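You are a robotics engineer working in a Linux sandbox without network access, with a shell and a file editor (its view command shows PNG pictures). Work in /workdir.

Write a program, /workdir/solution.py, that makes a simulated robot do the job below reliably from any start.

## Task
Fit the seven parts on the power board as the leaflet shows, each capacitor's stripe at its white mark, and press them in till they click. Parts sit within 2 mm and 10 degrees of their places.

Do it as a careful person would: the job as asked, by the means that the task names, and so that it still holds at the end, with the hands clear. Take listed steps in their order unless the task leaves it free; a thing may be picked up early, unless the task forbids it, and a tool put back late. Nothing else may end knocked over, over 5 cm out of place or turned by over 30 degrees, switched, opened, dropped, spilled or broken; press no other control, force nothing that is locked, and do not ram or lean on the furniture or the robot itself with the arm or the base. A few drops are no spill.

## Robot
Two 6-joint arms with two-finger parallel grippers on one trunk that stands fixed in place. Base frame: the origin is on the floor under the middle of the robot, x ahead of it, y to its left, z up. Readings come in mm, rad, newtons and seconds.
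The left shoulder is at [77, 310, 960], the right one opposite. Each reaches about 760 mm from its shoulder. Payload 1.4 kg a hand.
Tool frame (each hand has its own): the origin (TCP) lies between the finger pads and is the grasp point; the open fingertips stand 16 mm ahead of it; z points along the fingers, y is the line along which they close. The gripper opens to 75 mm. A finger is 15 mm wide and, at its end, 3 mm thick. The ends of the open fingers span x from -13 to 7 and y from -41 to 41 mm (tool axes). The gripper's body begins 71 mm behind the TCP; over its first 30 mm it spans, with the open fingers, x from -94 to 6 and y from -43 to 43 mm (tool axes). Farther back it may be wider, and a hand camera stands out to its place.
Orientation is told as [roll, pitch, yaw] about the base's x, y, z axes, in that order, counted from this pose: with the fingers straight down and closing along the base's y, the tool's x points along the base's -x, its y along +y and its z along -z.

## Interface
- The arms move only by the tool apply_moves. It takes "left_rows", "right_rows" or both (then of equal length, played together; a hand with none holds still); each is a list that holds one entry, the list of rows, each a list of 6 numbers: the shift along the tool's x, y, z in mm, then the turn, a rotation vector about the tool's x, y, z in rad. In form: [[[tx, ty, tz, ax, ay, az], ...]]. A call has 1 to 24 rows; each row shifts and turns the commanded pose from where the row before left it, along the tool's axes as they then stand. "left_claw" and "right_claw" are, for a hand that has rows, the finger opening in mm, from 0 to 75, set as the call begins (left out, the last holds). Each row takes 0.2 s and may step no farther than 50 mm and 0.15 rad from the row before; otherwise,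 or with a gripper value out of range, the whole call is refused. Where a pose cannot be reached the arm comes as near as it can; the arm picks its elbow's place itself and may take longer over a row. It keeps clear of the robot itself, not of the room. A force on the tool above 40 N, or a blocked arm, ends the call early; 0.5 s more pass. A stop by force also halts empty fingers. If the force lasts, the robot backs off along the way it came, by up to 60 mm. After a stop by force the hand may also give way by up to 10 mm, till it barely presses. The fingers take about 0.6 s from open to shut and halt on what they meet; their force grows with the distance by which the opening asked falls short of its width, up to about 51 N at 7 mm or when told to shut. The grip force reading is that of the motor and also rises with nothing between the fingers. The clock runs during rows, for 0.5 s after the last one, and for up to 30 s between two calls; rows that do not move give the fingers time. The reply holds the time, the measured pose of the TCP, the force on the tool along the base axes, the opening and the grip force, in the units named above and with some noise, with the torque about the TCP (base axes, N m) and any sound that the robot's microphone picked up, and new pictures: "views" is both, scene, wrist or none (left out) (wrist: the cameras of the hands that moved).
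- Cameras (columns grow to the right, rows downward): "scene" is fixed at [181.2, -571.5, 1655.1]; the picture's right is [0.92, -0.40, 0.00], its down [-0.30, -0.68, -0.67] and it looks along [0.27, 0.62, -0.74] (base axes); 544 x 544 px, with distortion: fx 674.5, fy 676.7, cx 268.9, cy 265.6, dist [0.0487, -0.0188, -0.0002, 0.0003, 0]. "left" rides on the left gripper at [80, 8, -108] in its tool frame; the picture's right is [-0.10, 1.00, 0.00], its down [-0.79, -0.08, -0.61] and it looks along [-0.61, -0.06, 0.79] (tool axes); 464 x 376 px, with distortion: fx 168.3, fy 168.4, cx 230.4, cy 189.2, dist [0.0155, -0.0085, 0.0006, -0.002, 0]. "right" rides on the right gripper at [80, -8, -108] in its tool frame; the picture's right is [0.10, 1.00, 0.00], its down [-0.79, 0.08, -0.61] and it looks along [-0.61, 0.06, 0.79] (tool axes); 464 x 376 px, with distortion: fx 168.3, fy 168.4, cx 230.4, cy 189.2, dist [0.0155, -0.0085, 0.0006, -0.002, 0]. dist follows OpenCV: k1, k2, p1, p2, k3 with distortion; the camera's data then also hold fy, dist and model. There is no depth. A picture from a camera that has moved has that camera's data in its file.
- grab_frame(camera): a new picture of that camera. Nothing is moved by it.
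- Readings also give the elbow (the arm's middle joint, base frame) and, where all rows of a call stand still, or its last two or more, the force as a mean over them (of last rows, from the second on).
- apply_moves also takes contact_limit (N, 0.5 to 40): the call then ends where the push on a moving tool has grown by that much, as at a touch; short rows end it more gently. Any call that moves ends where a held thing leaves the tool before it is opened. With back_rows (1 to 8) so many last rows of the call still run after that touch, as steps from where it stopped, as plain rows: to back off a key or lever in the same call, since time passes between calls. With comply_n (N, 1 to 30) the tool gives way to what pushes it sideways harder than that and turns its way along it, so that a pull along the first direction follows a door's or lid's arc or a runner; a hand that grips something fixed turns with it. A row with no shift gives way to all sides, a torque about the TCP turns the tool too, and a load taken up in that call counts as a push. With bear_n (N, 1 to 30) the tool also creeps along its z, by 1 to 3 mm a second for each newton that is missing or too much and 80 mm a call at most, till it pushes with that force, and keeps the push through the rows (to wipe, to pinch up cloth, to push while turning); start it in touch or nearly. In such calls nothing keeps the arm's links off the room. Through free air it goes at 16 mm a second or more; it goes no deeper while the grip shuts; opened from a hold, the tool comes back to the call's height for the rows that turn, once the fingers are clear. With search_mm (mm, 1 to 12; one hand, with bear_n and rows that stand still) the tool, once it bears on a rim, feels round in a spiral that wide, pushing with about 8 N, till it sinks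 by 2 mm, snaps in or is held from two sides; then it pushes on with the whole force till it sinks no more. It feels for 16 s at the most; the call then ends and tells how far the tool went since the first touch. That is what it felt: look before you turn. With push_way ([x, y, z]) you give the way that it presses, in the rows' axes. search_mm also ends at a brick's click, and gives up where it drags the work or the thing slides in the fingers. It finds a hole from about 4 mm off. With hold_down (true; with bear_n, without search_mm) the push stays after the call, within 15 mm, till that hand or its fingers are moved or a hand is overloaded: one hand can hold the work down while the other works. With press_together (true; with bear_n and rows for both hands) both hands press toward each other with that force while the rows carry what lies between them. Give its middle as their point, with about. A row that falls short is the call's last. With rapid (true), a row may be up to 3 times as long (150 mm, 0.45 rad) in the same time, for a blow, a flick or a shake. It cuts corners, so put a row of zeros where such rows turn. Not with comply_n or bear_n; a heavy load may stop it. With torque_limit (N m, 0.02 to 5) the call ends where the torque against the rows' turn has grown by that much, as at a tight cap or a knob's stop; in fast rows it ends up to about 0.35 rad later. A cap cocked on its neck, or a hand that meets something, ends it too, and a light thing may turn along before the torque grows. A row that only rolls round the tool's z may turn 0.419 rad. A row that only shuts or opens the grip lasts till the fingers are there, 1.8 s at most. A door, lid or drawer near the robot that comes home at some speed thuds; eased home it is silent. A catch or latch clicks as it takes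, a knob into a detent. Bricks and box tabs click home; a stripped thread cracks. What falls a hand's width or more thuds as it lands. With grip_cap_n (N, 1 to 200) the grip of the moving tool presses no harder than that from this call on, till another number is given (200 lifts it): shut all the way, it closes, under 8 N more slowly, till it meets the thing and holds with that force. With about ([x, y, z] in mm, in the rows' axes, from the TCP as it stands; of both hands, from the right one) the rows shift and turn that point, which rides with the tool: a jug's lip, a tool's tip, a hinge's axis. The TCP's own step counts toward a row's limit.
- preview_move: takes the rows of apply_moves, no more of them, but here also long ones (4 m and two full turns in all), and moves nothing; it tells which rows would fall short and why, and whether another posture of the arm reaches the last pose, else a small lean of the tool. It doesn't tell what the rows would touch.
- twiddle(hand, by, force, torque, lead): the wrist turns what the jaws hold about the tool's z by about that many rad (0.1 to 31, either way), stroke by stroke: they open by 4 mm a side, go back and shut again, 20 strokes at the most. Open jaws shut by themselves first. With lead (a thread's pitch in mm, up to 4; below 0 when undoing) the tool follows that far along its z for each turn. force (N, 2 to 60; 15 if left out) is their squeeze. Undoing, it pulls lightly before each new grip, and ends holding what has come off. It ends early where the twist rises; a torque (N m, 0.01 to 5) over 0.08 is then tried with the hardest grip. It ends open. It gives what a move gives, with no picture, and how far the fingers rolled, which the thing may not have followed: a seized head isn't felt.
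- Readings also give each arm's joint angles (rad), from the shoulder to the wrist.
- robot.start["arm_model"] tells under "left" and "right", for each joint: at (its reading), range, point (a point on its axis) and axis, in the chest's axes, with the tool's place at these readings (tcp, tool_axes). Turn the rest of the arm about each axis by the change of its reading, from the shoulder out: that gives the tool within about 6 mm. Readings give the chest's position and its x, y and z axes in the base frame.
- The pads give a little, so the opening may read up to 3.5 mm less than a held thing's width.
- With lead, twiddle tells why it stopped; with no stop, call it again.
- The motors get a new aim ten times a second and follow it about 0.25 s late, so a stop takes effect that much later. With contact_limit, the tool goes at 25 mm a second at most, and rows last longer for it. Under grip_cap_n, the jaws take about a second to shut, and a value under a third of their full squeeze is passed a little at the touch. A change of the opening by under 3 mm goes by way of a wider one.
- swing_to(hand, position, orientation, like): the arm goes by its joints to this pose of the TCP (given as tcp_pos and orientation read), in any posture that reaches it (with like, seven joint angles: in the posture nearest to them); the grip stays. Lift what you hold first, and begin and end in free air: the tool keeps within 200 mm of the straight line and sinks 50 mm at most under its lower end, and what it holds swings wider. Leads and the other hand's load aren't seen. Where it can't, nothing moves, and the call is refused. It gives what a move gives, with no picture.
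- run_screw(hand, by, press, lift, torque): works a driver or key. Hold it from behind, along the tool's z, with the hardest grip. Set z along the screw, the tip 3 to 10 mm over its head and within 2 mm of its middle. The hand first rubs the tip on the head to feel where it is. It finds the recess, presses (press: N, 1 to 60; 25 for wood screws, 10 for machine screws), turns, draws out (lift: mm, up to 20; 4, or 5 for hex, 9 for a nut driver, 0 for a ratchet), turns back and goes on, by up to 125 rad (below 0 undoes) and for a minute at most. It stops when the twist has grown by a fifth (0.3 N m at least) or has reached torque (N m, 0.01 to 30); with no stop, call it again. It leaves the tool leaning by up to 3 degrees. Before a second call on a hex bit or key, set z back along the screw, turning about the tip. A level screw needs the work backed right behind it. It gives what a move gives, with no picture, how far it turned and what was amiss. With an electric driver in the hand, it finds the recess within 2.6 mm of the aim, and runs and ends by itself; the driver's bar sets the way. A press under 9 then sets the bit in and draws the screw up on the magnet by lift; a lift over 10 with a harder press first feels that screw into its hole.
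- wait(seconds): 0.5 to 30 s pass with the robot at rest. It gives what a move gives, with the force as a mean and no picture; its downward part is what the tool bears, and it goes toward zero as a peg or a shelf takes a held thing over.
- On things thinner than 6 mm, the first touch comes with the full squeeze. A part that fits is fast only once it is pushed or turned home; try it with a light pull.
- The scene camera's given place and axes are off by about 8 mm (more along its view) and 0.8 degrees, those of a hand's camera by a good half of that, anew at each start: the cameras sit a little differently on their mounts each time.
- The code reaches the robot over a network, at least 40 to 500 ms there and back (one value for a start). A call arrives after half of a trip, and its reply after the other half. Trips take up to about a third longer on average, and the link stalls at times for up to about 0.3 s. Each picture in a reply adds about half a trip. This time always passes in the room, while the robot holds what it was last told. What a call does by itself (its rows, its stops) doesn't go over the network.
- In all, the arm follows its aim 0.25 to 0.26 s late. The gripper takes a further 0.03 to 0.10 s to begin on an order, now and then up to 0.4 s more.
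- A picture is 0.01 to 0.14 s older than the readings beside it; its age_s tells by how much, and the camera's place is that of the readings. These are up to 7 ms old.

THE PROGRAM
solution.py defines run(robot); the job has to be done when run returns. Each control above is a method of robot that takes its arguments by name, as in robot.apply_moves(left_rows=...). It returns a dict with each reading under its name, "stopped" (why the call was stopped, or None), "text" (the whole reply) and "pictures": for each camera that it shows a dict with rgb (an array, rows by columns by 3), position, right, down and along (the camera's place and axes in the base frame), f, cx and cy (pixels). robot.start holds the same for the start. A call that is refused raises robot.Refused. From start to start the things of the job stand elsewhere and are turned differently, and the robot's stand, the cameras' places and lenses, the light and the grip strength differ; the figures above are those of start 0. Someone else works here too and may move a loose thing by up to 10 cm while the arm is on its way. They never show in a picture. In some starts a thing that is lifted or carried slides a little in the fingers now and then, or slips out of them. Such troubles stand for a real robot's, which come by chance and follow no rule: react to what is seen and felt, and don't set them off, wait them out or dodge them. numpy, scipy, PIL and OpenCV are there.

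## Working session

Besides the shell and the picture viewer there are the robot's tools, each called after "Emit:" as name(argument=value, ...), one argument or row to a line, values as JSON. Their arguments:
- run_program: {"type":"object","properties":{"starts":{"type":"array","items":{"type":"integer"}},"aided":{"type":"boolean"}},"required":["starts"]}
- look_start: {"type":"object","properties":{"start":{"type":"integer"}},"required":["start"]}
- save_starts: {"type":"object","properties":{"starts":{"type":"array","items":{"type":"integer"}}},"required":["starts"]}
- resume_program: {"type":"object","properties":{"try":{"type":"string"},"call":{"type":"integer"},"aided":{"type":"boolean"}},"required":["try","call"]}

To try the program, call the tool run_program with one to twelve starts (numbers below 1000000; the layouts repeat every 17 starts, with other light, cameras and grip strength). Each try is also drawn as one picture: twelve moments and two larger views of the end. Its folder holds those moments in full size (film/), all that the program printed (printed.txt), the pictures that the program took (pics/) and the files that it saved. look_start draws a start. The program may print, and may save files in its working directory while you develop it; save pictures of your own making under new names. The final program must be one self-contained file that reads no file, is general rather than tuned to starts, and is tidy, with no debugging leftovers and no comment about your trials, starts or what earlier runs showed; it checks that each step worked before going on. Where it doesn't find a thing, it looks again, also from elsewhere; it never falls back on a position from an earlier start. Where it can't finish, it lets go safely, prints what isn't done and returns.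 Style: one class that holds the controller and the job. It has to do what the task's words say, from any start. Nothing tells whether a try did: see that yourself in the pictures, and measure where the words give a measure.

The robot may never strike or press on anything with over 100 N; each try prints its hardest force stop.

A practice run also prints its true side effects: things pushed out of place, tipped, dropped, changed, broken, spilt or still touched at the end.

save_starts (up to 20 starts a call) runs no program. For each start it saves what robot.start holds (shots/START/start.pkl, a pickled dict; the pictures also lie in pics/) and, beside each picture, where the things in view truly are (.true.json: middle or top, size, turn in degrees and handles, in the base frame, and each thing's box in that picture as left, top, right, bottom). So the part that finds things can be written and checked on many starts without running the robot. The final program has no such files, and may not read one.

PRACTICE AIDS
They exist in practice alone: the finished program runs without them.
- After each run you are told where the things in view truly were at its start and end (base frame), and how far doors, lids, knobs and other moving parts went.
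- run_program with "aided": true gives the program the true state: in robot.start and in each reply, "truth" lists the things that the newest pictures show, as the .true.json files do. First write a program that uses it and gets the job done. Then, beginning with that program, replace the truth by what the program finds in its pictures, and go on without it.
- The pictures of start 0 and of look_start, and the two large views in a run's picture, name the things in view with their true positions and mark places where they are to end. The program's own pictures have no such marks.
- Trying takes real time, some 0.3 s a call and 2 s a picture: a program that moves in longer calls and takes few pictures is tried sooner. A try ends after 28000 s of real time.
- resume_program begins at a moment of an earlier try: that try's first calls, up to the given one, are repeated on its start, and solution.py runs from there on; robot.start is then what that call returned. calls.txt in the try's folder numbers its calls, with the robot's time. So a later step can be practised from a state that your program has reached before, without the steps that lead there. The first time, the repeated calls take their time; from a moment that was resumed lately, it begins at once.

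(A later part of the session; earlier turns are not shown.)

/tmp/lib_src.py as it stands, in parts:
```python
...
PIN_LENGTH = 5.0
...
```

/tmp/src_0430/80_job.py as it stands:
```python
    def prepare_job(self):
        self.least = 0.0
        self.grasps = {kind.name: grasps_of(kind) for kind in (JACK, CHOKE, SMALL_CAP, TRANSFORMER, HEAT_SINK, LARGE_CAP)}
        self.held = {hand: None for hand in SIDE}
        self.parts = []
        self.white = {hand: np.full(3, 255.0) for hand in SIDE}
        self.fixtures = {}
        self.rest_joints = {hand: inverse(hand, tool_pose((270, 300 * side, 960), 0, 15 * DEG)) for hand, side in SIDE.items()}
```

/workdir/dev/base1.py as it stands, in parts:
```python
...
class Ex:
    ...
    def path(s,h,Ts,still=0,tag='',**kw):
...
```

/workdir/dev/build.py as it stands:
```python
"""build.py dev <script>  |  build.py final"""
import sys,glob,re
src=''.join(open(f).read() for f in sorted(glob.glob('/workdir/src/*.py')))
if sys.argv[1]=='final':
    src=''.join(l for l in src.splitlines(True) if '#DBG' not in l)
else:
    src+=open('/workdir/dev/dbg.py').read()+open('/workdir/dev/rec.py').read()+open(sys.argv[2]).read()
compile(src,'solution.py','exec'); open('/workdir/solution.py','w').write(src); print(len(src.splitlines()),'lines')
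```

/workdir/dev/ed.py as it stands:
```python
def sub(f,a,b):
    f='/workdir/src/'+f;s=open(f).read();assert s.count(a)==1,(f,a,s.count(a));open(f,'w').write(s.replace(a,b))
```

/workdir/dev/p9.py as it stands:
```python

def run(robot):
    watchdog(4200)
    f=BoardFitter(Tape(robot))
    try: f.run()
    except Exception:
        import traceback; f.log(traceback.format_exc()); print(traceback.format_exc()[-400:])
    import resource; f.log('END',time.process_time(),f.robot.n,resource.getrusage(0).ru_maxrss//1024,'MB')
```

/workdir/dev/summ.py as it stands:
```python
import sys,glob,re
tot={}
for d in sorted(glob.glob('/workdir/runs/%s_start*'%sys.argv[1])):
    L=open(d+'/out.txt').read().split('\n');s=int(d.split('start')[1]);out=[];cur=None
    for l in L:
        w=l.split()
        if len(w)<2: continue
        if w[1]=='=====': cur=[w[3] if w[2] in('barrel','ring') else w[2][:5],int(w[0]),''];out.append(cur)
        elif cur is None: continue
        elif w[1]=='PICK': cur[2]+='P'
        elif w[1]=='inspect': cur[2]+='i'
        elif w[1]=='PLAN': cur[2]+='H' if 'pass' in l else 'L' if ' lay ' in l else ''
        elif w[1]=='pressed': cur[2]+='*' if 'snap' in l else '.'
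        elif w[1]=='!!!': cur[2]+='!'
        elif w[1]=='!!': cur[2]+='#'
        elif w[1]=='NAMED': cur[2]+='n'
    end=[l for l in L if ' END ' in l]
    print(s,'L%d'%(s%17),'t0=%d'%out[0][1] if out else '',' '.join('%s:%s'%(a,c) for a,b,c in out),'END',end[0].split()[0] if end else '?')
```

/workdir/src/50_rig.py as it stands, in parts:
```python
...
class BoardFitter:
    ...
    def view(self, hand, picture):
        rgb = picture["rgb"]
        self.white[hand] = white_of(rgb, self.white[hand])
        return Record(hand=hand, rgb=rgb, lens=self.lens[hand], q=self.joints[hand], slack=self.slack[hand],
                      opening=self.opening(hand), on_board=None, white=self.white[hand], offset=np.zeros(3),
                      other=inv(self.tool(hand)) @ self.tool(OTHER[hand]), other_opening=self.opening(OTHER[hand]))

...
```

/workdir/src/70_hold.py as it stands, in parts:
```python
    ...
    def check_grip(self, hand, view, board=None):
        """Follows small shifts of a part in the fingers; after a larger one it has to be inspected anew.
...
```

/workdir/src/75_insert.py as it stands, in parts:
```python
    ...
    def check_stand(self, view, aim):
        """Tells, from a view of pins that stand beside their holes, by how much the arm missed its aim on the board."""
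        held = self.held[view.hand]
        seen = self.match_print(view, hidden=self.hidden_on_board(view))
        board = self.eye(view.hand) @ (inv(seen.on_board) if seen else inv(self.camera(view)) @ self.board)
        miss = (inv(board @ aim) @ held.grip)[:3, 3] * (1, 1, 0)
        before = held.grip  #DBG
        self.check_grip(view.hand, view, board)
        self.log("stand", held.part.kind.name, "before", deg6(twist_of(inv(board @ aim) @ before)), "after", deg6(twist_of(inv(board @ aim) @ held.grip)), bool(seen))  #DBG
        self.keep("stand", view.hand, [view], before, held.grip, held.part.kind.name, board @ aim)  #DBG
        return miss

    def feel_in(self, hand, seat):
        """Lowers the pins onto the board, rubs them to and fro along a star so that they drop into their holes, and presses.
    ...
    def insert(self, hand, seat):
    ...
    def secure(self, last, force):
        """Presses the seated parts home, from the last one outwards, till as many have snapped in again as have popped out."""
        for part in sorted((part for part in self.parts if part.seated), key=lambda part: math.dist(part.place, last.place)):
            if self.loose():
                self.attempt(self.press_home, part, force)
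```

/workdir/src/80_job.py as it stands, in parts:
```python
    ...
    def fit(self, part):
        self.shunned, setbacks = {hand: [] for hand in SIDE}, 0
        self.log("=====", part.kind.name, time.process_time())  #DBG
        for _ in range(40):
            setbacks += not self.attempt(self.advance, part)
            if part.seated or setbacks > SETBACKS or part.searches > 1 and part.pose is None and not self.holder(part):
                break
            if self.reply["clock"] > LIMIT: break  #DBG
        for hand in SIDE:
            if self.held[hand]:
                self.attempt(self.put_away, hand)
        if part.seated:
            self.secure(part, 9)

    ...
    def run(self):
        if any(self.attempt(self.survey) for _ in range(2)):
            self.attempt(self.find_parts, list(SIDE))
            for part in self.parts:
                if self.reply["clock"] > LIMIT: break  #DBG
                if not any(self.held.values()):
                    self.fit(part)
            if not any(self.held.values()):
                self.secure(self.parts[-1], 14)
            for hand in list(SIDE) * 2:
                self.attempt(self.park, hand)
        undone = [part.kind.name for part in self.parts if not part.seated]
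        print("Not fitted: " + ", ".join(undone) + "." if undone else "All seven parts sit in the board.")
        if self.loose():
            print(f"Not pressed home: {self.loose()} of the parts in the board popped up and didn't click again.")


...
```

```bash
cd /workdir; grep -v 'sight\|approach\|spot' /tmp/f/start16/out.txt | awk '($1>=196 && $1<=265) || ($1>=388 && $1<=480)' | cut -c1-200 | head -70
```

```text
197 ===== ring choke 28.32
197 PICK ring choke left 2.89 seat 10.00 113.59 [ 0.05 -0.48 -0.87]
201 confirm ring choke [ 0.13 -1.52 -0.27 -0.    0.09 -0.24] miss 0.08 0.05 616 -4212.52 [0] [ 2.05 -5.27  0.33  0.16 -0.08 -0.43]
203 confirm ring choke [ 0.01 -1.22 -0.67  0.14 -0.04  0.09] miss 0.07 0.05 748 -5772.62 [0] [ 2.05 -6.49 -0.34  0.3  -0.12 -0.35]
208 closing left 9.10 10
209 closed left 9.10 10 0.10 [-0.6 -0.3  0. ]
212 PLAN ring choke left 1.50 seat 114.02478912725151
220 grip left ring choke [ 0.61  0.37 -0.44 -0.05  0.12  0.27] miss 0.04 659 -804.66 [ 0.31 -5.79 -0.26  0.4   0.1  -0.1 ]
220 CYCLE ring choke 0 [-0. -0.  0.] [0. 0. 0.]
220 MODE 1
229   rubbed [ 3.93  2.18 -3.98  0.76 -0.88 -3.84] [-0.6 -0.3  0. ] []
231   pressed [ 3.93  2.18 -3.98  0.76 -0.88 -3.84] [-0.6 -0.3  0. ] []
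232 grip left ring choke [  5.64   1.09 -12.04  -0.33  -4.94   0.24] miss 0.26 778 -582.89 [ 1.65  4.34  6.82 -4.63  0.26  0.13]
234 !!! the ring choke has shifted in the fingers
246 inspect ring choke [-3.02 -0.51  8.05  0.03  2.97 -0.19] sd [0.48 0.16 0.82 0.32 1.13 0.48] miss 0.03 2054 [-3857, -3861, -3852, -1641] [0] [-3.9   0.07 -5.04] [ 0.76 -0.89  1.34 -1.52  0.87  0.01
246 PLAN ring choke left 1.91 seat 116.33688936291702
252 grip left ring choke [-0.38 -0.03  0.5  -0.   -0.14  0.14] miss 0.03 690 -801.20 [ 0.54 -2.86  1.6  -1.84 -0.07  0.07]
252 CYCLE ring choke 0 [ 0. -0.  0.] [0. 0. 0.]
252 MODE 1
258 ~~ ['heard: snap']
261   rubbed [ 4.77  1.55 -1.7   0.57 -0.84 -1.42] [-0.6 -0.3  0. ] ['snap']
263   pressed [ 4.77  1.55 -1.7   0.57 -0.84 -1.42] [-0.6 -0.3  0. ] ['snap']
265 released 28.00 18 ['snap']
388 released 44.00 14 ['snap']
390 ===== heat sink 36.18
390 PICK heat sink left 3.74 seat 24.00 90.09 [ 0.51  0.06 -0.86]
393 confirm heat sink [ 1.17  0.22 -1.04 -0.19 -0.    0.02] miss 0.03 0.04 1122 -4873.58 [0] [ 3.76 -4.29 -0.39 -0.06 -0.   -0.29]
395 confirm heat sink [-0.19 -0.01  0.25  0.05 -0.07  0.11] miss 0.03 0.03 1308 -6467.57 [0] [ 3.57 -4.3  -0.14 -0.01 -0.07 -0.18]
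400 closing left 23.10 24
401 closed left 23.10 24 0.10 [-0.6 -0.3  0. ]
404 PLAN heat sink left 2.30 seat 89.38239541073165
409 grip left heat sink [ 0.15  0.35 -1.18 -0.11  0.68  0.22] miss 0.04 1393 -1385.44 [ 0.95 -3.68  0.81 -0.09  0.61 -0.03]
409 CYCLE heat sink 0 [ 0. -0.  0.] [0. 0. 0.]
409 MODE 1
418   rubbed [-4.53 -1.05 -2.92 -0.98  0.66 -0.89] [-0.6 -0.3  0. ] []
419   pressed [-4.62 -1.14 -3.35 -1.01  0.69 -0.89] [-0.6 -0.3  0. ] []
421 grip left heat sink [  5.62   0.98 -12.73   0.3  -12.43   0.08] miss 0.17 1545 -800.91 [ -7.82  -3.59   9.74  -0.99 -12.42  -1.74]
423 !!! the heat sink has shifted in the fingers
436 inspect heat sink [-3.15 -0.34  7.8  -0.48 12.23  0.31] sd [0.65 0.17 1.15 0.35 0.77 0.43] miss 0.02 4702 [-6432, -6431, -6427, -4307, -5444, -4687] [0] [-5.13  1.11 -3.24] [ 0.64  0.76  0.69 -0.3
436 PLAN heat sink left 3.11 seat 178.09680068972654
444 grip left heat sink [ 0.01  0.06 -0.37 -0.11  0.37  0.04] miss 0.05 1464 -1400.87 [-3.13 -3.33  3.22  0.15  0.09 -0.16]
444 CYCLE heat sink 0 [0. 0. 0.] [0. 0. 0.]
444 MODE 1
454   rubbed [ 1.53  1.01  2.84 -0.25 -0.22  0.28] [-0.6 -0.3  0. ] []
455   pressed [ 1.55  0.78  2.31 -0.29 -0.18  0.27] [-0.6 -0.3  0. ] []
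455 grip left heat sink [ 1.73  0.22 -2.79  0.03 -3.88 -0.09] miss 0.11 1512 -1124.07 [-6.04 -3.1   3.9   0.   -4.07 -0.17]
455 stand heat sink before [ 1.64  0.7   3.04 -0.49 -0.03  0.27] after [ 1.53 -0.97  4.33  3.75 -0.19  0.33] True
455 CYCLE heat sink 1 [-0. -0.  0.] [0.98 0.42 0.  ]
455 MODE 3
464   rubbed [ 2.33 -3.02  1.08 -0.44  0.14  2.99] [-0.6 -0.3  0. ] []
465   pressed [ 2.33 -3.02  1.08 -0.44  0.14  2.99] [-0.6 -0.3  0. ] []
465 grip left heat sink [  3.67   0.52  -8.61   0.3  -12.6   -0.39] miss 0.17 1555 -985.06 [ -9.99  -3.52   9.28   0.18 -12.83   0.04]
467 !!! the heat sink has shifted in the fingers
```

```bash
cd /workdir; cat > /tmp/e4.py <<'E'
import sys; sys.path.insert(0,'/workdir/dev')
from ed import sub
sub('75_insert.py','''        miss = (inv(board @ aim) @ held.grip)[:3, 3] * (1, 1, 0)
        before = held.grip  #DBG
        self.check_grip(view.hand, view, board)
''','''        miss = (inv(board @ aim) @ held.grip)[:3, 3]
        before = held.grip  #DBG
        if miss[2] > PIN_LENGTH / 2:
            self.check_grip(view.hand, view, board)
''')
sub('75_insert.py','''        return miss

''','''        return miss * (1, 1, 0)

''')
sub('80_job.py','self.secure(part, 9)','self.secure(part, 8)')
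sub('80_job.py','self.secure(self.parts[-1], 14)','self.secure(self.parts[-1], 11)')
E
python3 /tmp/e4.py; python3 dev/build.py dev dev/p9.py;  export OMP_NUM_THREADS=1; timeout 550 python3 dev/sim.py 10; rm -rf /tmp/src_020; cp -r src /tmp/src_020
```

```text
2720 lines
All seven parts sit in the board.
10 188 calls 75 pics clock 558 cpu 35 snapped 7 []
```

Emit:
run_program(
  starts=[1768,1769,1770,1771,1772,1775,1776,1777,1779,1781,1782,1783],
  aided=true,
)

```text
start 1768: the program ran to its end; ended at 1214 s after 381 calls; force stops 0; side effects: none; picture: runs/020_start1768/film.png
truly, at the start (base frame, mm): barrel jack middle [505.0, -135.0, 779.0], turned -86.0 degrees; ring choke middle [361.0, 237.0, 782.0], turned 45.0 degrees; small capacitor middle [361.0, -101.0, 773.0], turned -94.0 degrees; small capacitor middle [402.0, -142.0, 785.0], turned 4.0 degrees; transformer middle [446.0, 256.0, 786.0], turned -70.0 degrees; heat sink middle [528.0, 220.0, 768.0], turned -111.0 degrees; large capacitor middle [452.0, -138.0, 790.0], turned -176.0 degrees; left parts block middle [446.0, 256.0, 768.0], turned -70.0 degrees; right parts block middle [432.0, -140.0, 768.0], turned -86.0 degrees
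truly, at the end (base frame, mm): barrel jack middle [452.0, -52.0, 793.0], turned -92.0 degrees; ring choke middle [454.0, 43.0, 800.0], turned 89.0 degrees; small capacitor middle [509.0, -44.0, 799.0], turned -88.0 degrees; small capacitor middle [482.0, -44.0, 799.0], turned -93.0 degrees; transformer middle [500.0, 0.0, 800.0], turned -92.0 degrees; heat sink middle [454.0, -3.0, 802.0], turned -92.0 degrees; large capacitor middle [500.0, 44.0, 804.0], turned -86.0 degrees; left parts block middle [446.0, 256.0, 768.0], turned -70.0 degrees; right parts block middle [430.0, -139.0, 768.0], turned -86.0 degrees
Setback: the heat sink isn't where it was.
Setback: no hand gets at the heat sink.
Setback: the right hand's fingers missed the heat sink.
Setback: the right hand's fingers missed the heat sink.
Setback: it isn't clear how the heat sink lies.
All seven parts sit in the board.

start 1769: the program ran to its end; ended at 805 s after 275 calls; force stops 0; side effects: none; picture: runs/020_start1769/film.png
truly, at the start (base frame, mm): barrel jack middle [504.0, -186.0, 779.0], turned -68.0 degrees; ring choke middle [425.0, 163.0, 782.0], turned -66.0 degrees; small capacitor middle [366.0, -240.0, 785.0], turned -68.0 degrees; small capacitor middle [391.0, -148.0, 767.0], turned -1.0 degrees; transformer middle [459.0, 156.0, 786.0], turned -78.0 degrees; heat sink middle [517.0, 168.0, 788.0], turned -78.0 degrees; large capacitor middle [454.0, -205.0, 790.0], turned -158.0 degrees; right parts block middle [436.0, -213.0, 768.0], turned -68.0 degrees; left parts block middle [459.0, 156.0, 768.0], turned -78.0 degrees; power board leaflet middle [685.0, -85.0, 893.0], turned -92.0 degrees
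truly, at the end (base frame, mm): barrel jack middle [402.0, -102.0, 793.0], turned -88.0 degrees; ring choke middle [404.0, -7.0, 800.0], turned 91.0 degrees; small capacitor middle [459.0, -94.0, 799.0], turned -85.0 degrees; small capacitor middle [432.0, -94.0, 799.0], turned -93.0 degrees; transformer middle [450.0, -50.0, 800.0], turned -89.0 degrees; heat sink middle [404.0, -53.0, 802.0], turned -92.0 degrees; large capacitor middle [450.0, -6.0, 804.0], turned -89.0 degrees; right parts block middle [435.0, -213.0, 768.0], turned -68.0 degrees; left parts block middle [459.0, 156.0, 768.0], turned -78.0 degrees
All seven parts sit in the board.

start 1770: the program ran to its end; ended at 810 s after 286 calls; force stops 0; side effects: none; picture: runs/020_start1770/film.png
truly, at the start (base frame, mm): barrel jack middle [510.0, -281.0, 767.0], turned -157.0 degrees; ring choke middle [523.0, 292.0, 766.0], turned 35.0 degrees; small capacitor middle [355.0, -268.0, 785.0], turned -72.0 degrees; small capacitor middle [398.0, -254.0, 785.0], turned 18.0 degrees; transformer middle [554.0, 210.0, 786.0], turned -110.0 degrees; heat sink middle [633.0, 166.0, 783.0], turned -173.0 degrees; large capacitor middle [445.0, -239.0, 790.0], turned -162.0 degrees; right parts block middle [426.0, -245.0, 768.0], turned -72.0 degrees; left parts block middle [554.0, 210.0, 768.0], turned -110.0 degrees
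truly, at the end (base frame, mm): barrel jack middle [502.0, -102.0, 793.0], turned -91.0 degrees; ring choke middle [504.0, -7.0, 800.0], turned -93.0 degrees; small capacitor middle [532.0, -94.0, 799.0], turned -86.0 degrees; small capacitor middle [559.0, -94.0, 799.0], turned -91.0 degrees; transformer middle [550.0, -50.0, 800.0], turned -89.0 degrees; heat sink middle [504.0, -53.0, 802.0], turned -92.0 degrees; large capacitor middle [550.0, -6.0, 804.0], turned -87.0 degrees; right parts block middle [426.0, -245.0, 768.0], turned -72.0 degrees; left parts block middle [554.0, 210.0, 768.0], turned -110.0 degrees
All seven parts sit in the board.

start 1771: the program ran to its end; ended at 564 s after 185 calls; force stops 0; side effects: none; picture: runs/020_start1771/film.png
truly, at the start (base frame, mm): barrel jack middle [548.0, -123.0, 779.0], turned -70.0 degrees; ring choke middle [289.0, 302.0, 766.0], turned 76.0 degrees; small capacitor middle [409.0, -174.0, 785.0], turned -70.0 degrees; small capacitor middle [451.0, -158.0, 785.0], turned 20.0 degrees; transformer middle [377.0, 259.0, 786.0], turned -79.0 degrees; heat sink middle [436.0, 271.0, 788.0], turned -79.0 degrees; large capacitor middle [498.0, -141.0, 790.0], turned -160.0 degrees; left parts block middle [377.0, 259.0, 768.0], turned -79.0 degrees; power board leaflet middle [660.0, 178.0, 893.0], turned -73.0 degrees; right parts block middle [479.0, -148.0, 768.0], turned -70.0 degrees
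truly, at the end (base frame, mm): barrel jack middle [452.0, -2.0, 793.0], turned -92.0 degrees; ring choke middle [454.0, 93.0, 800.0], turned -89.0 degrees; small capacitor middle [482.0, 6.0, 799.0], turned -88.0 degrees; small capacitor middle [509.0, 6.0, 799.0], turned -90.0 degrees; transformer middle [500.0, 50.0, 800.0], turned -92.0 degrees; heat sink middle [454.0, 47.0, 802.0], turned -89.0 degrees; large capacitor middle [500.0, 94.0, 804.0], turned -89.0 degrees; left parts block middle [377.0, 259.0, 768.0], turned -79.0 degrees; right parts block middle [478.0, -149.0, 768.0], turned -70.0 degrees
All seven parts sit in the board.

start 1772: the program ran to its end; ended at 658 s after 203 calls; force stops 0; side effects: none; picture: runs/020_start1772/film.png
truly, at the start (base frame, mm): barrel jack middle [606.0, -194.0, 784.0], turned -172.0 degrees; ring choke middle [280.0, 240.0, 782.0], turned -24.0 degrees; small capacitor middle [470.0, -231.0, 785.0], turned -72.0 degrees; small capacitor middle [513.0, -217.0, 785.0], turned 18.0 degrees; transformer middle [335.0, 216.0, 786.0], turned -115.0 degrees; heat sink middle [389.0, 191.0, 788.0], turned -115.0 degrees; large capacitor middle [560.0, -201.0, 790.0], turned -162.0 degrees; left parts block middle [335.0, 216.0, 768.0], turned -115.0 degrees; right parts block middle [541.0, -208.0, 768.0], turned -72.0 degrees; power board leaflet middle [613.0, 110.0, 893.0], turned -76.0 degrees
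truly, at the end (base frame, mm): barrel jack middle [402.0, -52.0, 793.0], turned -92.0 degrees; ring choke middle [404.0, 43.0, 800.0], turned -89.0 degrees; small capacitor middle [459.0, -44.0, 799.0], turned -90.0 degrees; small capacitor middle [432.0, -44.0, 799.0], turned -94.0 degrees; transformer middle [450.0, 0.0, 800.0], turned -90.0 degrees; heat sink middle [404.0, -3.0, 802.0], turned -91.0 degrees; large capacitor middle [450.0, 44.0, 804.0], turned -91.0 degrees; left parts block middle [335.0, 216.0, 768.0], turned -115.0 degrees; right parts block middle [541.0, -207.0, 768.0], turned -72.0 degrees
All seven parts sit in the board.

start 1775: the program ran to its end; ended at 1275 s after 399 calls; force stops 0; side effects: none; picture: runs/020_start1775/film.png
truly, at the start (base frame, mm): barrel jack middle [467.0, -93.0, 768.0], turned 10.0 degrees; ring choke middle [264.0, 241.0, 782.0], turned 153.0 degrees; small capacitor middle [346.0, -154.0, 785.0], turned -80.0 degrees; small capacitor middle [391.0, -159.0, 782.0], turned -125.0 degrees; transformer middle [314.0, 241.0, 786.0], turned -100.0 degrees; heat sink middle [373.0, 231.0, 788.0], turned -100.0 degrees; large capacitor middle [440.0, -138.0, 790.0], turned -170.0 degrees; left parts block middle [314.0, 241.0, 768.0], turned -100.0 degrees; right parts block middle [420.0, -141.0, 768.0], turned -80.0 degrees; power board leaflet middle [668.0, 130.0, 893.0], turned -96.0 degrees
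truly, at the end (base frame, mm): barrel jack middle [402.0, -2.0, 793.0], turned -93.0 degrees; ring choke middle [404.0, 93.0, 800.0], turned -92.0 degrees; small capacitor middle [432.0, 6.0, 799.0], turned -86.0 degrees; small capacitor middle [459.0, 6.0, 799.0], turned -86.0 degrees; transformer middle [450.0, 50.0, 800.0], turned -90.0 degrees; heat sink middle [404.0, 47.0, 802.0], turned -93.0 degrees; large capacitor middle [450.0, 94.0, 804.0], turned -88.0 degrees; left parts block middle [314.0, 241.0, 768.0], turned -100.0 degrees; right parts block middle [419.0, -141.0, 768.0], turned -80.0 degrees
Setback: the right arm has no clear way.
Setback: the barrel jack isn't where it was.
Setback: the right hand's fingers missed the barrel jack.
Setback: the barrel jack doesn't go into its holes.
Setback: the right hand's fingers missed the barrel jack.
Setback: the right hand's fingers missed the barrel jack.
All seven parts sit in the board.

start 1776: the program ran to its end; ended at 891 s after 311 calls; force stops 0; side effects: none; picture: runs/020_start1776/film.png
truly, at the start (base frame, mm): barrel jack middle [466.0, -183.0, 779.0], turned -67.0 degrees; ring choke middle [386.0, 153.0, 786.0], turned -90.0 degrees; small capacitor middle [342.0, -244.0, 782.0], turned 113.0 degrees; small capacitor middle [370.0, -223.0, 785.0], turned 23.0 degrees; transformer middle [441.0, 153.0, 786.0], turned -90.0 degrees; heat sink middle [501.0, 143.0, 783.0], turned -117.0 degrees; large capacitor middle [417.0, -204.0, 790.0], turned -157.0 degrees; left parts block middle [441.0, 153.0, 768.0], turned -90.0 degrees; right parts block middle [398.0, -211.0, 768.0], turned -67.0 degrees
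truly, at the end (base frame, mm): barrel jack middle [402.0, -52.0, 793.0], turned -90.0 degrees; ring choke middle [404.0, 43.0, 800.0], turned -90.0 degrees; small capacitor middle [459.0, -44.0, 799.0], turned -92.0 degrees; small capacitor middle [432.0, -44.0, 799.0], turned -98.0 degrees; transformer middle [450.0, 0.0, 800.0], turned -90.0 degrees; heat sink middle [404.0, -3.0, 802.0], turned -92.0 degrees; large capacitor middle [450.0, 44.0, 804.0], turned -91.0 degrees; right parts block middle [398.0, -211.0, 768.0], turned -67.0 degrees; left parts block middle [440.0, 153.0, 768.0], turned -90.0 degrees
All seven parts sit in the board.

start 1777: the program ran to its end; ended at 861 s after 274 calls; force stops 0; side effects: none; picture: runs/020_start1777/film.png
truly, at the start (base frame, mm): barrel jack middle [496.0, -263.0, 783.0], turned -138.0 degrees; ring choke middle [458.0, 200.0, 786.0], turned -75.0 degrees; small capacitor middle [360.0, -177.0, 785.0], turned -116.0 degrees; small capacitor middle [401.0, -197.0, 785.0], turned -26.0 degrees; transformer middle [511.0, 214.0, 786.0], turned -75.0 degrees; heat sink middle [569.0, 229.0, 788.0], turned -75.0 degrees; large capacitor middle [445.0, -219.0, 790.0], turned 154.0 degrees; right parts block middle [428.0, -210.0, 768.0], turned -116.0 degrees; left parts block middle [511.0, 214.0, 768.0], turned -75.0 degrees
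truly, at the end (base frame, mm): barrel jack middle [502.0, -102.0, 793.0], turned -92.0 degrees; ring choke middle [504.0, -7.0, 800.0], turned -91.0 degrees; small capacitor middle [559.0, -94.0, 799.0], turned -90.0 degrees; small capacitor middle [532.0, -94.0, 799.0], turned -81.0 degrees; transformer middle [550.0, -50.0, 800.0], turned -89.0 degrees; heat sink middle [504.0, -53.0, 802.0], turned -91.0 degrees; large capacitor middle [550.0, -6.0, 804.0], turned -90.0 degrees; right parts block middle [427.0, -210.0, 768.0], turned -117.0 degrees; left parts block middle [510.0, 214.0, 768.0], turned -75.0 degrees
Setback: the large capacitor doesn't go into its holes.
All seven parts sit in the board.

start 1779: the program ran to its end; ended at 970 s after 315 calls; force stops 0; side effects: none; picture: runs/020_start1779/film.png
truly, at the start (base frame, mm): barrel jack middle [642.0, -187.0, 783.0], turned 24.0 degrees; ring choke middle [354.0, 227.0, 782.0], turned -171.0 degrees; small capacitor middle [496.0, -172.0, 785.0], turned -94.0 degrees; small capacitor middle [541.0, -175.0, 785.0], turned -4.0 degrees; transformer middle [427.0, 262.0, 786.0], turned -63.0 degrees; heat sink middle [480.0, 289.0, 788.0], turned -63.0 degrees; large capacitor middle [590.0, -179.0, 790.0], turned 176.0 degrees; left parts block middle [427.0, 262.0, 768.0], turned -63.0 degrees
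truly, at the end (base frame, mm): barrel jack middle [452.0, -2.0, 793.0], turned -90.0 degrees; ring choke middle [454.0, 93.0, 800.0], turned -91.0 degrees; small capacitor middle [509.0, 6.0, 799.0], turned -89.0 degrees; small capacitor middle [482.0, 6.0, 799.0], turned -84.0 degrees; transformer middle [500.0, 50.0, 800.0], turned -91.0 degrees; heat sink middle [454.0, 47.0, 802.0], turned -92.0 degrees; large capacitor middle [500.0, 94.0, 804.0], turned -85.0 degrees; left parts block middle [427.0, 262.0, 768.0], turned -63.0 degrees; right parts block middle [570.0, -177.0, 768.0], turned -94.0 degrees
Setback: the large capacitor has shifted in the fingers.
Setback: the large capacitor doesn't go into its holes.
All seven parts sit in the board.

start 1781: the program ran to its end; ended at 853 s after 306 calls; force stops 0; side effects: none; picture: runs/020_start1781/film.png
truly, at the start (base frame, mm): barrel jack middle [651.0, -208.0, 779.0], turned -118.0 degrees; ring choke middle [344.0, 281.0, 782.0], turned 24.0 degrees; small capacitor middle [520.0, -138.0, 785.0], turned -118.0 degrees; small capacitor middle [560.0, -160.0, 785.0], turned -28.0 degrees; transformer middle [397.0, 293.0, 786.0], turned -75.0 degrees; heat sink middle [501.0, 376.0, 769.0], turned -113.0 degrees; large capacitor middle [570.0, -215.0, 779.0], turned 68.0 degrees; left parts block middle [397.0, 293.0, 768.0], turned -75.0 degrees
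truly, at the end (base frame, mm): barrel jack middle [452.0, -2.0, 793.0], turned -88.0 degrees; ring choke middle [454.0, 93.0, 800.0], turned 91.0 degrees; small capacitor middle [482.0, 6.0, 799.0], turned -87.0 degrees; small capacitor middle [509.0, 6.0, 799.0], turned -88.0 degrees; transformer middle [500.0, 50.0, 800.0], turned -91.0 degrees; heat sink middle [454.0, 47.0, 802.0], turned -89.0 degrees; large capacitor middle [500.0, 94.0, 804.0], turned -89.0 degrees; left parts block middle [397.0, 293.0, 768.0], turned -75.0 degrees; right parts block middle [586.0, -174.0, 768.0], turned -118.0 degrees
Setback: it isn't clear how the barrel jack lies.
Setback: it isn't clear how the barrel jack lies.
Setback: the ring choke slipped out of the left hand.
Setback: the heat sink slipped out of the left hand.
All seven parts sit in the board.

start 1782: the program ran to its end; ended at 1230 s after 390 calls; force stops 0; side effects: none; picture: runs/020_start1782/film.png
truly, at the start (base frame, mm): barrel jack middle [605.0, -231.0, 779.0], turned -110.0 degrees; ring choke middle [248.0, 264.0, 782.0], turned -1.0 degrees; small capacitor middle [454.0, -161.0, 782.0], turned -48.0 degrees; small capacitor middle [541.0, -152.0, 766.0], turned -60.0 degrees; transformer middle [324.0, 237.0, 786.0], turned -106.0 degrees; heat sink middle [368.0, 157.0, 768.0], turned 76.0 degrees; large capacitor middle [557.0, -224.0, 787.0], turned -1.0 degrees; left parts block middle [324.0, 237.0, 768.0], turned -106.0 degrees; right parts block middle [536.0, -207.0, 768.0], turned -110.0 degrees; power board leaflet middle [597.0, 110.0, 893.0], turned -74.0 degrees
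truly, at the end (base frame, mm): barrel jack middle [402.0, -52.0, 793.0], turned -93.0 degrees; ring choke middle [404.0, 43.0, 800.0], turned 87.0 degrees; small capacitor middle [432.0, -44.0, 799.0], turned -92.0 degrees; small capacitor middle [459.0, -44.0, 799.0], turned -87.0 degrees; transformer middle [450.0, 0.0, 800.0], turned -90.0 degrees; heat sink middle [404.0, -3.0, 802.0], turned -89.0 degrees; large capacitor middle [450.0, 44.0, 804.0], turned -90.0 degrees; left parts block middle [324.0, 237.0, 768.0], turned -106.0 degrees; right parts block middle [536.0, -207.0, 768.0], turned -110.0 degrees
Setback: no hand gets at the ring choke.
Setback: the heat sink slipped out of the right hand.
Setback: the left arm has no clear way.
Setback: the right hand's fingers missed the heat sink.
All seven parts sit in the board.

start 1783: the program ran to its end; ended at 896 s after 279 calls; force stops 0; side effects: none; picture: runs/020_start1783/film.png
truly, at the start (base frame, mm): barrel jack middle [614.0, -238.0, 768.0], turned -159.0 degrees; ring choke middle [374.0, 261.0, 786.0], turned -58.0 degrees; small capacitor middle [460.0, -243.0, 785.0], turned -69.0 degrees; small capacitor middle [523.0, -225.0, 782.0], turned -154.0 degrees; transformer middle [421.0, 291.0, 786.0], turned -58.0 degrees; heat sink middle [486.0, 361.0, 783.0], turned 10.0 degrees; large capacitor middle [549.0, -209.0, 790.0], turned -159.0 degrees; left parts block middle [421.0, 291.0, 768.0], turned -58.0 degrees
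truly, at the end (base frame, mm): barrel jack middle [502.0, -2.0, 793.0], turned -93.0 degrees; ring choke middle [504.0, 93.0, 800.0], turned -91.0 degrees; small capacitor middle [532.0, 6.0, 799.0], turned -87.0 degrees; small capacitor middle [559.0, 6.0, 799.0], turned -90.0 degrees; transformer middle [550.0, 50.0, 800.0], turned -92.0 degrees; heat sink middle [504.0, 47.0, 802.0], turned -91.0 degrees; large capacitor middle [550.0, 94.0, 804.0], turned -92.0 degrees; left parts block middle [421.0, 291.0, 768.0], turned -57.0 degrees; right parts block middle [528.0, -216.0, 768.0], turned -69.0 degrees
All seven parts sit in the board.
```

```bash
cd /workdir; python3 dev/summ.py 020; cat > dev/modes.py <<'E'
import re,glob,sys,collections
S=collections.defaultdict(lambda:[0,0]);K=collections.defaultdict(lambda:[0,0])
for f in sorted(sum((glob.glob(f'/workdir/runs/{b}*/out.txt') for b in sys.argv[1:]),[])):
    cur=None
    for l in open(f):
        m=re.match(r'\d+ CYCLE (\D+) (\d+)',l)
        if m: cur=[m[1],min(int(m[2]),2),0,False]; S[cur[2],cur[1]][1]+=1;K[cur[0],cur[1]][1]+=1
        m=re.match(r'\d+ MODE (\d)',l)
        if m: S[cur[2],cur[1]][1]-=1; cur[2]=int(m[1]); S[cur[2],cur[1]][1]+=1
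        if 'released' in l: S[cur[2],cur[1]][0]+=1;K[cur[0],cur[1]][0]+=1
for m in range(4): print(m,[S[m,c] for c in range(3)])
for k in sorted({k for k,_ in K}): print(k,[K[k,c] for c in range(3)])
E
python3 dev/modes.py 020; grep -h "pop'\]$" runs/020*/out.txt | grep -c '~~'; grep 'PRESSED\|anchor' runs/020*/out.txt | cut -c10-200; tail -qn1 runs/020*/out.txt
```

```text
1768 L0 t0=189 jack:P*** choke:PiHi.* small:PiHi* small:Pi.* trans:P* heat:Pnn!n!PiiiH!iH!iLnP!nPiHiiHi.* large:P.* END 1214
1769 L1 t0=146 jack:P* choke:PiHi* small:Pi* small:PiiiiLnPiiiiHiiii* trans:P* heat:P* large:P..* END 805
1770 L2 t0=168 jack:PiiHi* choke:PiHi* small:Pi.* small:P..* trans:P*# heat:PiHiHi* large:P....* END 810
1771 L3 t0=161 jack:P* choke:PiHi* small:P* small:P* trans:P* heat:P* large:P* END 564
1772 L4 t0=201 jack:P* choke:PiHi* small:P* small:Pi* trans:P.* heat:P** large:P* END 658
1775 L7 t0=173 jack:P!nP!nPiiii........!iiiH!iH!iHiiLnPi* choke:PiHi* small:PiiHi* small:Pi.* trans:P* heat:P.* large:P...* END 1275
1776 L8 t0=164 jack:P* choke:P* small:PiiHi* small:Pi****** trans:P* heat:PiHi.* large:P.....* END 891
1777 L9 t0=182 jack:PiiiLnPiiHi* choke:P.....* small:P* small:P.* trans:P* heat:P* large:P........!ii.* END 861
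1779 L11 t0=171 jack:PiLnPiiHi* choke:PiHi* small:Pi* small:P* trans:Pii* heat:P* large:P.....!ii........!ii..* END 970
1781 L13 t0=150 jack:P!nP!nP.* choke:P#!nPiHi* small:Pi* small:P..* trans:P* heat:P#!nPiHi..* large:PiHi* END 853
1782 L14 t0=153 jack:P* choke:nnn!PiHi.* small:PiHi* small:PiiiiHi* trans:Pii* heat:PiiHi#!#!nPiH!iiiiHi* large:PiHi.* END 1230
1783 L15 t0=191 jack:PiiiHii* choke:P* small:PiiiHiHiHi* small:P.* trans:P* heat:PiHi* large:P* END 896
0 [[18, 24], [3, 5], [6, 12]]
1 [[17, 26], [5, 7], [3, 10]]
2 [[15, 26], [3, 10], [1, 11]]
3 [[7, 12], [5, 9], [1, 11]]
barrel jack [[10, 13], [1, 3], [1, 7]]
heat sink [[7, 12], [4, 5], [1, 1]]
large capacitor [[4, 15], [3, 11], [5, 26]]
ring choke [[9, 12], [2, 3], [1, 4]]
small capacitor [[16, 24], [5, 8], [3, 6]]
transformer [[11, 12], [1, 1], [0, 0]]
16
start1768/out.txt:1154 PRESSED HOME heat sink left 6 [ 1.28 -0.59  0.28] [-0.4  0.3 11. ]
start1769/out.txt:653 PRESSED HOME small capacitor right 4 [-1.45 -0.16  1.62] [-0.6  0.1 10.5]
start1770/out.txt:397 PRESSED HOME ring choke right 2 [ 2.12  1.11 -1.28] [-1.  -0.5 11.6]
start1770/out.txt:578 anchor left {'right'} [-0.21  0.19  0.08  0.    0.    0.  ] 
start1770/out.txt:579 anchor right set() [ 0.03  0.1   0.1  -0.01  0.   -0.06] 
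start1772/out.txt:600 PRESSED HOME heat sink left 6 [-0.76 -0.9   0.4 ] [0.6 0.5 9.4]
start1775/out.txt:133 anchor left {'right'} [-0.26 -0.4   0.18  0.14  0.    0.11] 
start1775/out.txt:134 anchor right set() [-0.28 -0.22 -0.36 -0.   -0.03 -0.05] 
start1776/out.txt:498 PRESSED HOME small capacitor right 3 [-0.62  1.16  1.41] [ 0.6 -0.1 10.8]
start1776/out.txt:515 PRESSED HOME small capacitor right 3 [-0.25 -1.14  1.97] [-0.1 -0.3  9.1]
start1776/out.txt:528 PRESSED HOME barrel jack right 3 [-0.42  0.34  1.82] [ 1.   0.  10.9]
start1776/out.txt:547 PRESSED HOME ring choke left 3 [-0.44 -0.78  1.65] [-0.1 -0.1  8.1]
start1776/out.txt:608 PRESSED HOME transformer right 4 [ 1.56 -0.07  0.62] [-0.1 -0.3  8. ]
start1776/out.txt:621 PRESSED HOME small capacitor right 4 [-0.32 -1.09  1.67] [ 0.9 -0.6 10.4]
start1776/out.txt:637 PRESSED HOME small capacitor right 5 [-2.04 -0.15  1.65] [-0.3 -0.6  9.5]
start1776/out.txt:764 PRESSED HOME heat sink right 6 [ 0.2  -1.25  1.6 ] [-0.2 -0.2 10. ]
start1776/out.txt:885 PRESSED HOME large capacitor left 7 [ 1.83  1.17 -0.4 ] [-0.3  0.3 10.6]
start1779/out.txt:459 PRESSED HOME ring choke left 2 [-0.52  1.46  0.91] [ 0.8  0.9 11. ]
start1781/out.txt:280 anchor left {'right'} [-0.29 -0.24  0.35  0.19 -0.    0.09] 
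start1781/out.txt:281 anchor right set() [-0.1   0.2   0.03 -0.03 -0.   -0.11] 
start1781/out.txt:608 anchor left {'right'} [-0.66 -0.46 -0.45  0.17 -0.11  0.01] 
start1781/out.txt:609 anchor right set() [0. 0. 0. 0. 0. 0.] 
start1782/out.txt:807 anchor left {'right'} [-0.1  -0.3   0.02  0.    0.    0.  ] 
start1782/out.txt:808 anchor right set() [ 0.3  -0.14 -0.09  0.04 -0.    0.1 ] 
start1782/out.txt:877 anchor left {'right'} [-0.33 -0.09  0.16  0.04 -0.    0.2 ] 
start1782/out.txt:878 anchor right set() [ 0.   -0.1   0.    0.1  -0.   -0.06] 
1214 END 98.41 382 315 MB
805 END 61.49 276 310 MB
810 END 51.12 287 275 MB
564 END 36.75 186 298 MB
658 END 37.65 204 279 MB
1275 END 91.35 400 307 MB
891 END 46.24 312 301 MB
861 END 50.86 275 304 MB
970 END 57.09 316 280 MB
853 END 69.45 307 297 MB
1230 END 115.61 391 295 MB
896 END 53.30 280 280 MB
```

```bash
cd /workdir; for s in 1776 1777 1779; do echo == $s; awk '/===== small/{p=1} /===== trans/{p=0} p' runs/020_start$s/out.txt | grep -v 'sight\|approach\|spot\|MODE\|clos' | cut -c1-190; done | head -120
```

```text
== 1776
258 ===== small capacitor 28.29
258 PICK small capacitor right 10.30 pass 13.00 38.49 [ 0.01  0.   -1.  ]
261 confirm small capacitor [-1.11 -0.17 -0.85 -0.22  0.15 -0.08] miss 0.10 0.04 581 -2749.27 [0, 203] vs [-7.6 -5.7  0.3] yaw 111/113 tilt 90/90
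265 confirm small capacitor [-0.1   0.01 -0.21  0.02  0.08 -0.16] miss 0.09 0.06 692 -2711.79 [0, 203] vs [-7.7 -5.7  0. ] yaw 111/113 tilt 90/90
288 inspect small capacitor [-0.13  0.09 -1.09  1.63  0.56 -0.49] sd [0.65 0.24 0.89 1.99 1.54 0.63] miss 0.17 968 [-574, -338, -293, -76, -183, -166, -146, -190] [0, 236] [ 3.23 -0.95 -1.28
298 inspect small capacitor [-0.52 -0.05  0.35  0.92  0.42 -0.09] sd [0.62 0.23 0.85 1.84 1.01 0.59] miss 0.17 1155 [-975, -680, -675, -504, -519, -535, -496, -390] [0] [ 0.23 -2.58 -0.33] v
298 PLAN small capacitor right 8.24 ('pass', np.float64(13.0), np.float64(15.997814771583416), array([2.63])) 47.12066088040637
303 grip right small capacitor [ 0.16 -0.01 -0.02  2.64  0.44 -0.43] miss 0.28 605 -224.30 vs [-4.9 -3.7  0.7] yaw 121/110 tilt 69/70
309 offered small capacitor [-1.61  1.09 -0.11 -0.05  0.05  0.03] lined [ 4.25 -3.34 -0.8 ] sd [1.11 1.7  0.53] miss 0.26 219 -115.63
313 offered small capacitor [-2.19  1.25 -0.05 -0.09  0.07  0.15] lined [ 4.33 -3.54 -0.68] sd [0.99 1.64 0.49] miss 0.28 427 -225.27
342 inspect small capacitor [ 3.47 -0.06  2.02  2.03 -0.44  4.33] sd [0.43 0.17 0.71 0.45 0.5  0.89] miss 0.08 2103 [-2326, -1990, -1129, -1277, -1372, -1272, -1049] [0] [-0.61 -0.19 -2.37] 
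342 PLAN small capacitor left 7.70 seat 5.909108180718359
349 grip left small capacitor [-0.11 -0.08  0.59  0.22  0.1   0.31] miss 0.11 661 -322.03 vs [-3.6 -6.7  0.1] yaw -91/-91 tilt 0/0
349 CYCLE small capacitor 0 [0. 0. 0.] [0. 0. 0.]
355 ~~ ['heard: snap']
358   rubbed [ 0.68  0.45 -0.16  0.28  0.23 -3.73] [ 1.2 -1.7 -0.3] ['snap']
359   pressed [ 0.86 -0.72 -1.36  0.    0.13  0.11] [0.7 0.2 3.8] ['snap']
362 released 30.50 18 ['snap']
364 ===== small capacitor 33.82
364 PICK small capacitor right 2.89 seat 13.00 55.84 [ 0.   -0.01 -1.  ]
374 confirm small capacitor [-0.09 -0.63 -0.77  0.29  0.55  0.29] miss 0.12 0.04 487 -796.15 [0, 166] vs [-5.8 -5.7 -0.5] yaw 25/23 tilt 1/0
377 confirm small capacitor [-0.1  -0.36 -0.39  0.02 -0.03  0.09] miss 0.11 0.04 582 -1024.40 [0, 166] vs [-5.9 -6.1 -0.8] yaw 25/23 tilt 1/0
403 inspect small capacitor [ 0.23 -0.03 -0.75  0.14  1.18  1.59] sd [0.45 0.17 0.61 0.23 0.57 1.01] miss 0.10 1574 [-1902, -1058, -1562, -978, -956, -1063, -1000, -1086] [0] [-2.98 -0.18 -0
403 PLAN small capacitor right 1.90 seat 65.08473287034957
409 grip right small capacitor [-0.85 -0.11 -0.07 -0.14 -0.05  1.09] miss 0.10 507 -208.93 vs [-4.2 -5.3 -1.6] yaw -92/-92 tilt 0/1
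409 CYCLE small capacitor 0 [-0.  0.  0.] [0. 0. 0.]
415 ~~ ['heard: snap, pop']
418   rubbed [ 1.27  1.93 -1.79  0.1  -0.11 -3.78] [0.5 2.  0.3] ['snap', 'pop']
419   pressed [-0.1   0.51 -3.66 -0.04  0.05 -0.06] [-1.7 -2.2  4.6] ['snap', 'pop']
420 stand small capacitor before [-0.13  1.04 -1.16  0.45 -0.6  -3.47] after [-0.13  1.04 -1.16  0.45 -0.6  -3.47] True
420 CYCLE small capacitor 1 [-0.  0.  0.] [-0.08  0.63  0.  ]
432   rubbed [ 0.99  1.98 -1.62  0.37 -0.26 -2.03] [-1.  -1.7  0.1] ['snap', 'pop']
434   pressed [ 0.41  1.55 -3.68  0.26 -0.18 -0.1 ] [-0.2  0.2  7.2] ['snap', 'pop']
435 stand small capacitor before [ 0.01  1.16 -0.91  0.57 -0.68 -1.87] after [ 0.01  1.16 -0.91  0.57 -0.68 -1.87] True
435 CYCLE small capacitor 2 [ 0.16 -0.09  0.  ] [-0.07  1.32  0.  ]
447   rubbed [ 0.88  2.73 -1.77  0.53  0.09 -1.92] [-2.4 -0.9 -0.8] ['snap', 'pop']
448   pressed [-0.48  2.04 -3.74  0.37  0.14  0.03] [-0.2  0.4  6.3] ['snap', 'pop']
449 stand small capacitor before [-0.35  1.39 -1.17  0.85 -0.36 -1.81] after [-0.35  1.39 -1.17  0.85 -0.36 -1.81] True
449 CYCLE small capacitor 3 [-0.19 -0.09  0.  ] [-0.28  2.16  0.  ]
458   rubbed [ 1.97  3.65 -1.73  0.72 -0.13 -3.87] [ 2.1 -0.1 -0.3] ['snap', 'pop']
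459   pressed [-0.84  2.52 -3.44  0.77  0.44 -0.07] [-0.4 -1.2  4.9] ['snap', 'pop']
461 stand small capacitor before [ 0.11  1.25 -1.07  1.14 -0.51 -3.58] after [ 0.11  1.25 -1.07  1.14 -0.51 -3.58] True
461 CYCLE small capacitor 4 [-0.29 -0.46  0.  ] [-0.21  2.91  0.  ]
470   rubbed [ 1.5   5.28 -1.64  1.43 -0.06 -3.96] [2.9 1.  2. ] ['snap', 'pop']
471   pressed [-0.15  4.14 -3.62  1.03  0.06  0.18] [-1.1 -0.9  3.8] ['snap', 'pop']
472 stand small capacitor before [ 0.25  1.72 -0.84  1.87 -0.78 -3.67] after [ 0.25  1.72 -0.84  1.87 -0.78 -3.67] True
472 CYCLE small capacitor 5 [-0.06 -0.89  0.  ] [-0.07  3.94  0.  ]
478 ~~ ['heard: pop']
482 ~~ ['heard: snap']
482   rubbed [ 0.4   6.19 -1.65  1.29  0.1  -3.72] [ 1.4 -0.1 -0.6] ['snap', 'pop', 'pop', 'snap']
483   pressed [-0.81  5.07 -3.43  1.19  0.17 -0.07] [ 0.5 -1.3  6.5] ['snap', 'pop', 'pop', 'snap']
485 released 30.90 18 ['snap', 'pop', 'pop', 'snap']
498 PRESSED HOME small capacitor right 3 [-0.62  1.16  1.41] [ 0.6 -0.1 10.8]
500 ~~ ['heard: pop']
515 ~~ ['heard: snap']
515 PRESSED HOME small capacitor right 3 [-0.25 -1.14  1.97] [-0.1 -0.3  9.1]
528 PRESSED HOME barrel jack right 3 [-0.42  0.34  1.82] [ 1.   0.  10.9]
547 PRESSED HOME ring choke left 3 [-0.44 -0.78  1.65] [-0.1 -0.1  8.1]
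== 1777
504 ===== small capacitor 39.77
504 PICK small capacitor right 3.85 seat 13.00 47.59 [ 0.45 -0.21 -0.87]
508 confirm small capacitor [ 1.6  -0.24 -0.98  0.13 -0.04  0.83] miss 0.10 0.08 548 -1711.91 [0] vs [-0.1  1.2 -0.6] yaw -115/-116 tilt 1/0
511 confirm small capacitor [ 1.04 -0.41 -0.19  0.04 -0.02 -0.34] miss 0.09 0.06 625 -2347.53 [0] vs [ 0.9  0.8 -0.8] yaw -115/-116 tilt 1/0
520 PLAN small capacitor right 2.14 seat 52.894748053849696
528 grip right small capacitor [-0.28  0.55 -0.77  1.19  0.08  2.21] miss 0.09 615 -357.15 vs [ 0.1  0.3 -0.5] yaw -93/-92 tilt 0/1
528 CYCLE small capacitor 0 [ 0. -0.  0.] [0. 0. 0.]
534 ~~ ['heard: snap']
540   rubbed [-1.42  1.76 -0.36  0.38  0.06 -1.94] [1.9 2.  0.7] ['snap']
541   pressed [-0.97  1.64 -1.66  0.19  0.22 -0.12] [1.  1.  5.6] ['snap']
543 released 31.40 18 ['snap']
545 ===== small capacitor 40.94
545 PICK small capacitor right 3.17 seat 13.00 50.07 [ 0.12  0.23 -0.97]
549 confirm small capacitor [ 0.56  1.53 -0.83  0.24  0.06 -2.48] miss 0.14 0.08 541 -885.15 [0] vs [-1.5  2.5 -0.3] yaw -30/-26 tilt 0/0
553 confirm small capacitor [ 0.13  0.12  0.08 -0.04  0.11 -0.42] miss 0.12 0.08 668 -1709.49 [0] vs [-1.4  2.6 -0.2] yaw -30/-26 tilt 0/0
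563 PLAN small capacitor right 1.84 seat 57.31026815571987
568 grip right small capacitor [ 0.12  0.31  0.44  0.15 -0.19 -0.06] miss 0.07 555 -379.64 vs [-1.   0.8 -1.2] yaw -90/-86 tilt 0/0
568 CYCLE small capacitor 0 [0. 0. 0.] [0. 0. 0.]
579   rubbed [-1.87  1.44  3.18  0.3   0.28 -1.85] [2.6 1.  2.3] []
580   pressed [-1.71  1.32  0.98  0.24  0.29  0.07] [ 2.6  0.7 10.3] []
580 grip right small capacitor [ 1.91  0.08 -1.87  0.27  0.38  0.78] miss 0.11 580 -189.76 vs [-3.2  1.1 -0.9] yaw -91/-86 tilt 0/1
580 stand small capacitor before [-1.59  1.76  3.11  0.53  0.19 -2.01] after [-1.35 -0.68  4.87 -0.04  0.27 -2.86] True
580 CYCLE small capacitor 1 [ 0. -0.  0.] [-0.96  1.05  0.  ]
586 ~~ ['heard: snap']
589   rubbed [-1.27  0.04 -0.03  0.03 -0.05 -3.91] [-1.1  0.   3.8] ['snap']
590   pressed [-1.01 -0.42 -1.41 -0.06 -0.04 -0.07] [-2.5 -1.2  7.1] ['snap']
594 released 30.30 18 ['snap']
== 1779
461 ===== small capacitor 37.39
461 PICK small capacitor right 3.75 seat 13.00 50.07 [ 0.26  0.04 -0.97]
466 confirm small capacitor [ 1.42 -0.3  -0.68 -0.08 -0.05  0.43] miss 0.11 0.09 530 -1708.29 [0, 167, 193] vs [ -9.4 -11.6  -0.6] yaw -100/-94 tilt 1/0
468 confirm small capacitor [-0.23  0.05 -0.19  0.36 -0.1   0.47] miss 0.12 0.10 643 -2247.89 [0, 167, 193] vs [ -9.6 -11.5  -0.8] yaw -99/-94 tilt 1/0
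492 inspect small capacitor [-0.59  0.68  0.27 -0.77  0.91 -5.62] sd [0.48 0.22 0.7  0.57 0.75 1.5 ] miss 0.14 1128 [-1018, -841, -553, -636, -461, -750, -659, -517, -524] [0] [ 0.61  1.38 -
492 PLAN small capacitor right 2.08 seat 52.31289768745509
499 grip right small capacitor [-0.34 -0.21 -0.25  0.07  0.25  0.59] miss 0.11 534 -153.05 vs [-5.  -9.4  0.1] yaw -92/-90 tilt 2/1
499 CYCLE small capacitor 0 [ 0. -0.  0.] [0. 0. 0.]
504 ~~ ['heard: snap']
510   rubbed [-0.81  1.22 -1.01  0.15  0.03 -1.77] [ 2.3  0.4 -4.7] ['snap']
511   pressed [-1.09  1.38 -3.19  0.02  0.13 -0.1 ] [1.9 1.9 8.2] ['snap']
514 released 30.60 18 ['snap']
516 ===== small capacitor 39.97
516 PICK small capacitor right 3.36 seat 13.00 47.27 [ 0.03  0.25 -0.97]
520 confirm small capacitor [ 0.79  1.9   0.13  0.38 -0.11  1.43] miss 0.14 0.12 544 -1707.54 [0] vs [-10.1 -11.    0. ] yaw -5/-5 tilt 0/0
524 confirm small capacitor [-0.02 -0.22 -0.11 -0.57  0.39 -5.27] miss 0.13 0.10 671 -1472.40 [0] vs [-10.2 -11.2  -0.1] yaw -10/-5 tilt 1/0
532 PLAN small capacitor right 3.43 seat 67.47630838701114
538 grip right small capacitor [-0.21  0.26  0.3  -0.19 -0.11 -0.37] miss 0.09 573 -237.54 vs [-6.2 -9.6 -0.4] yaw -91/-86 tilt 1/0
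538 CYCLE small capacitor 0 [ 0. -0.  0.] [0. 0. 0.]
543 ~~ ['heard: snap']
547   rubbed [-0.83  0.35 -0.27 -0.19 -0.05 -3.65] [2.5 1.7 1.4] ['snap']
548   pressed [-0.47 -0.2  -2.38 -0.05  0.11  0.01] [-0.4 -0.2  7.4] ['snap']
551 released 30.90 18 ['snap']
```

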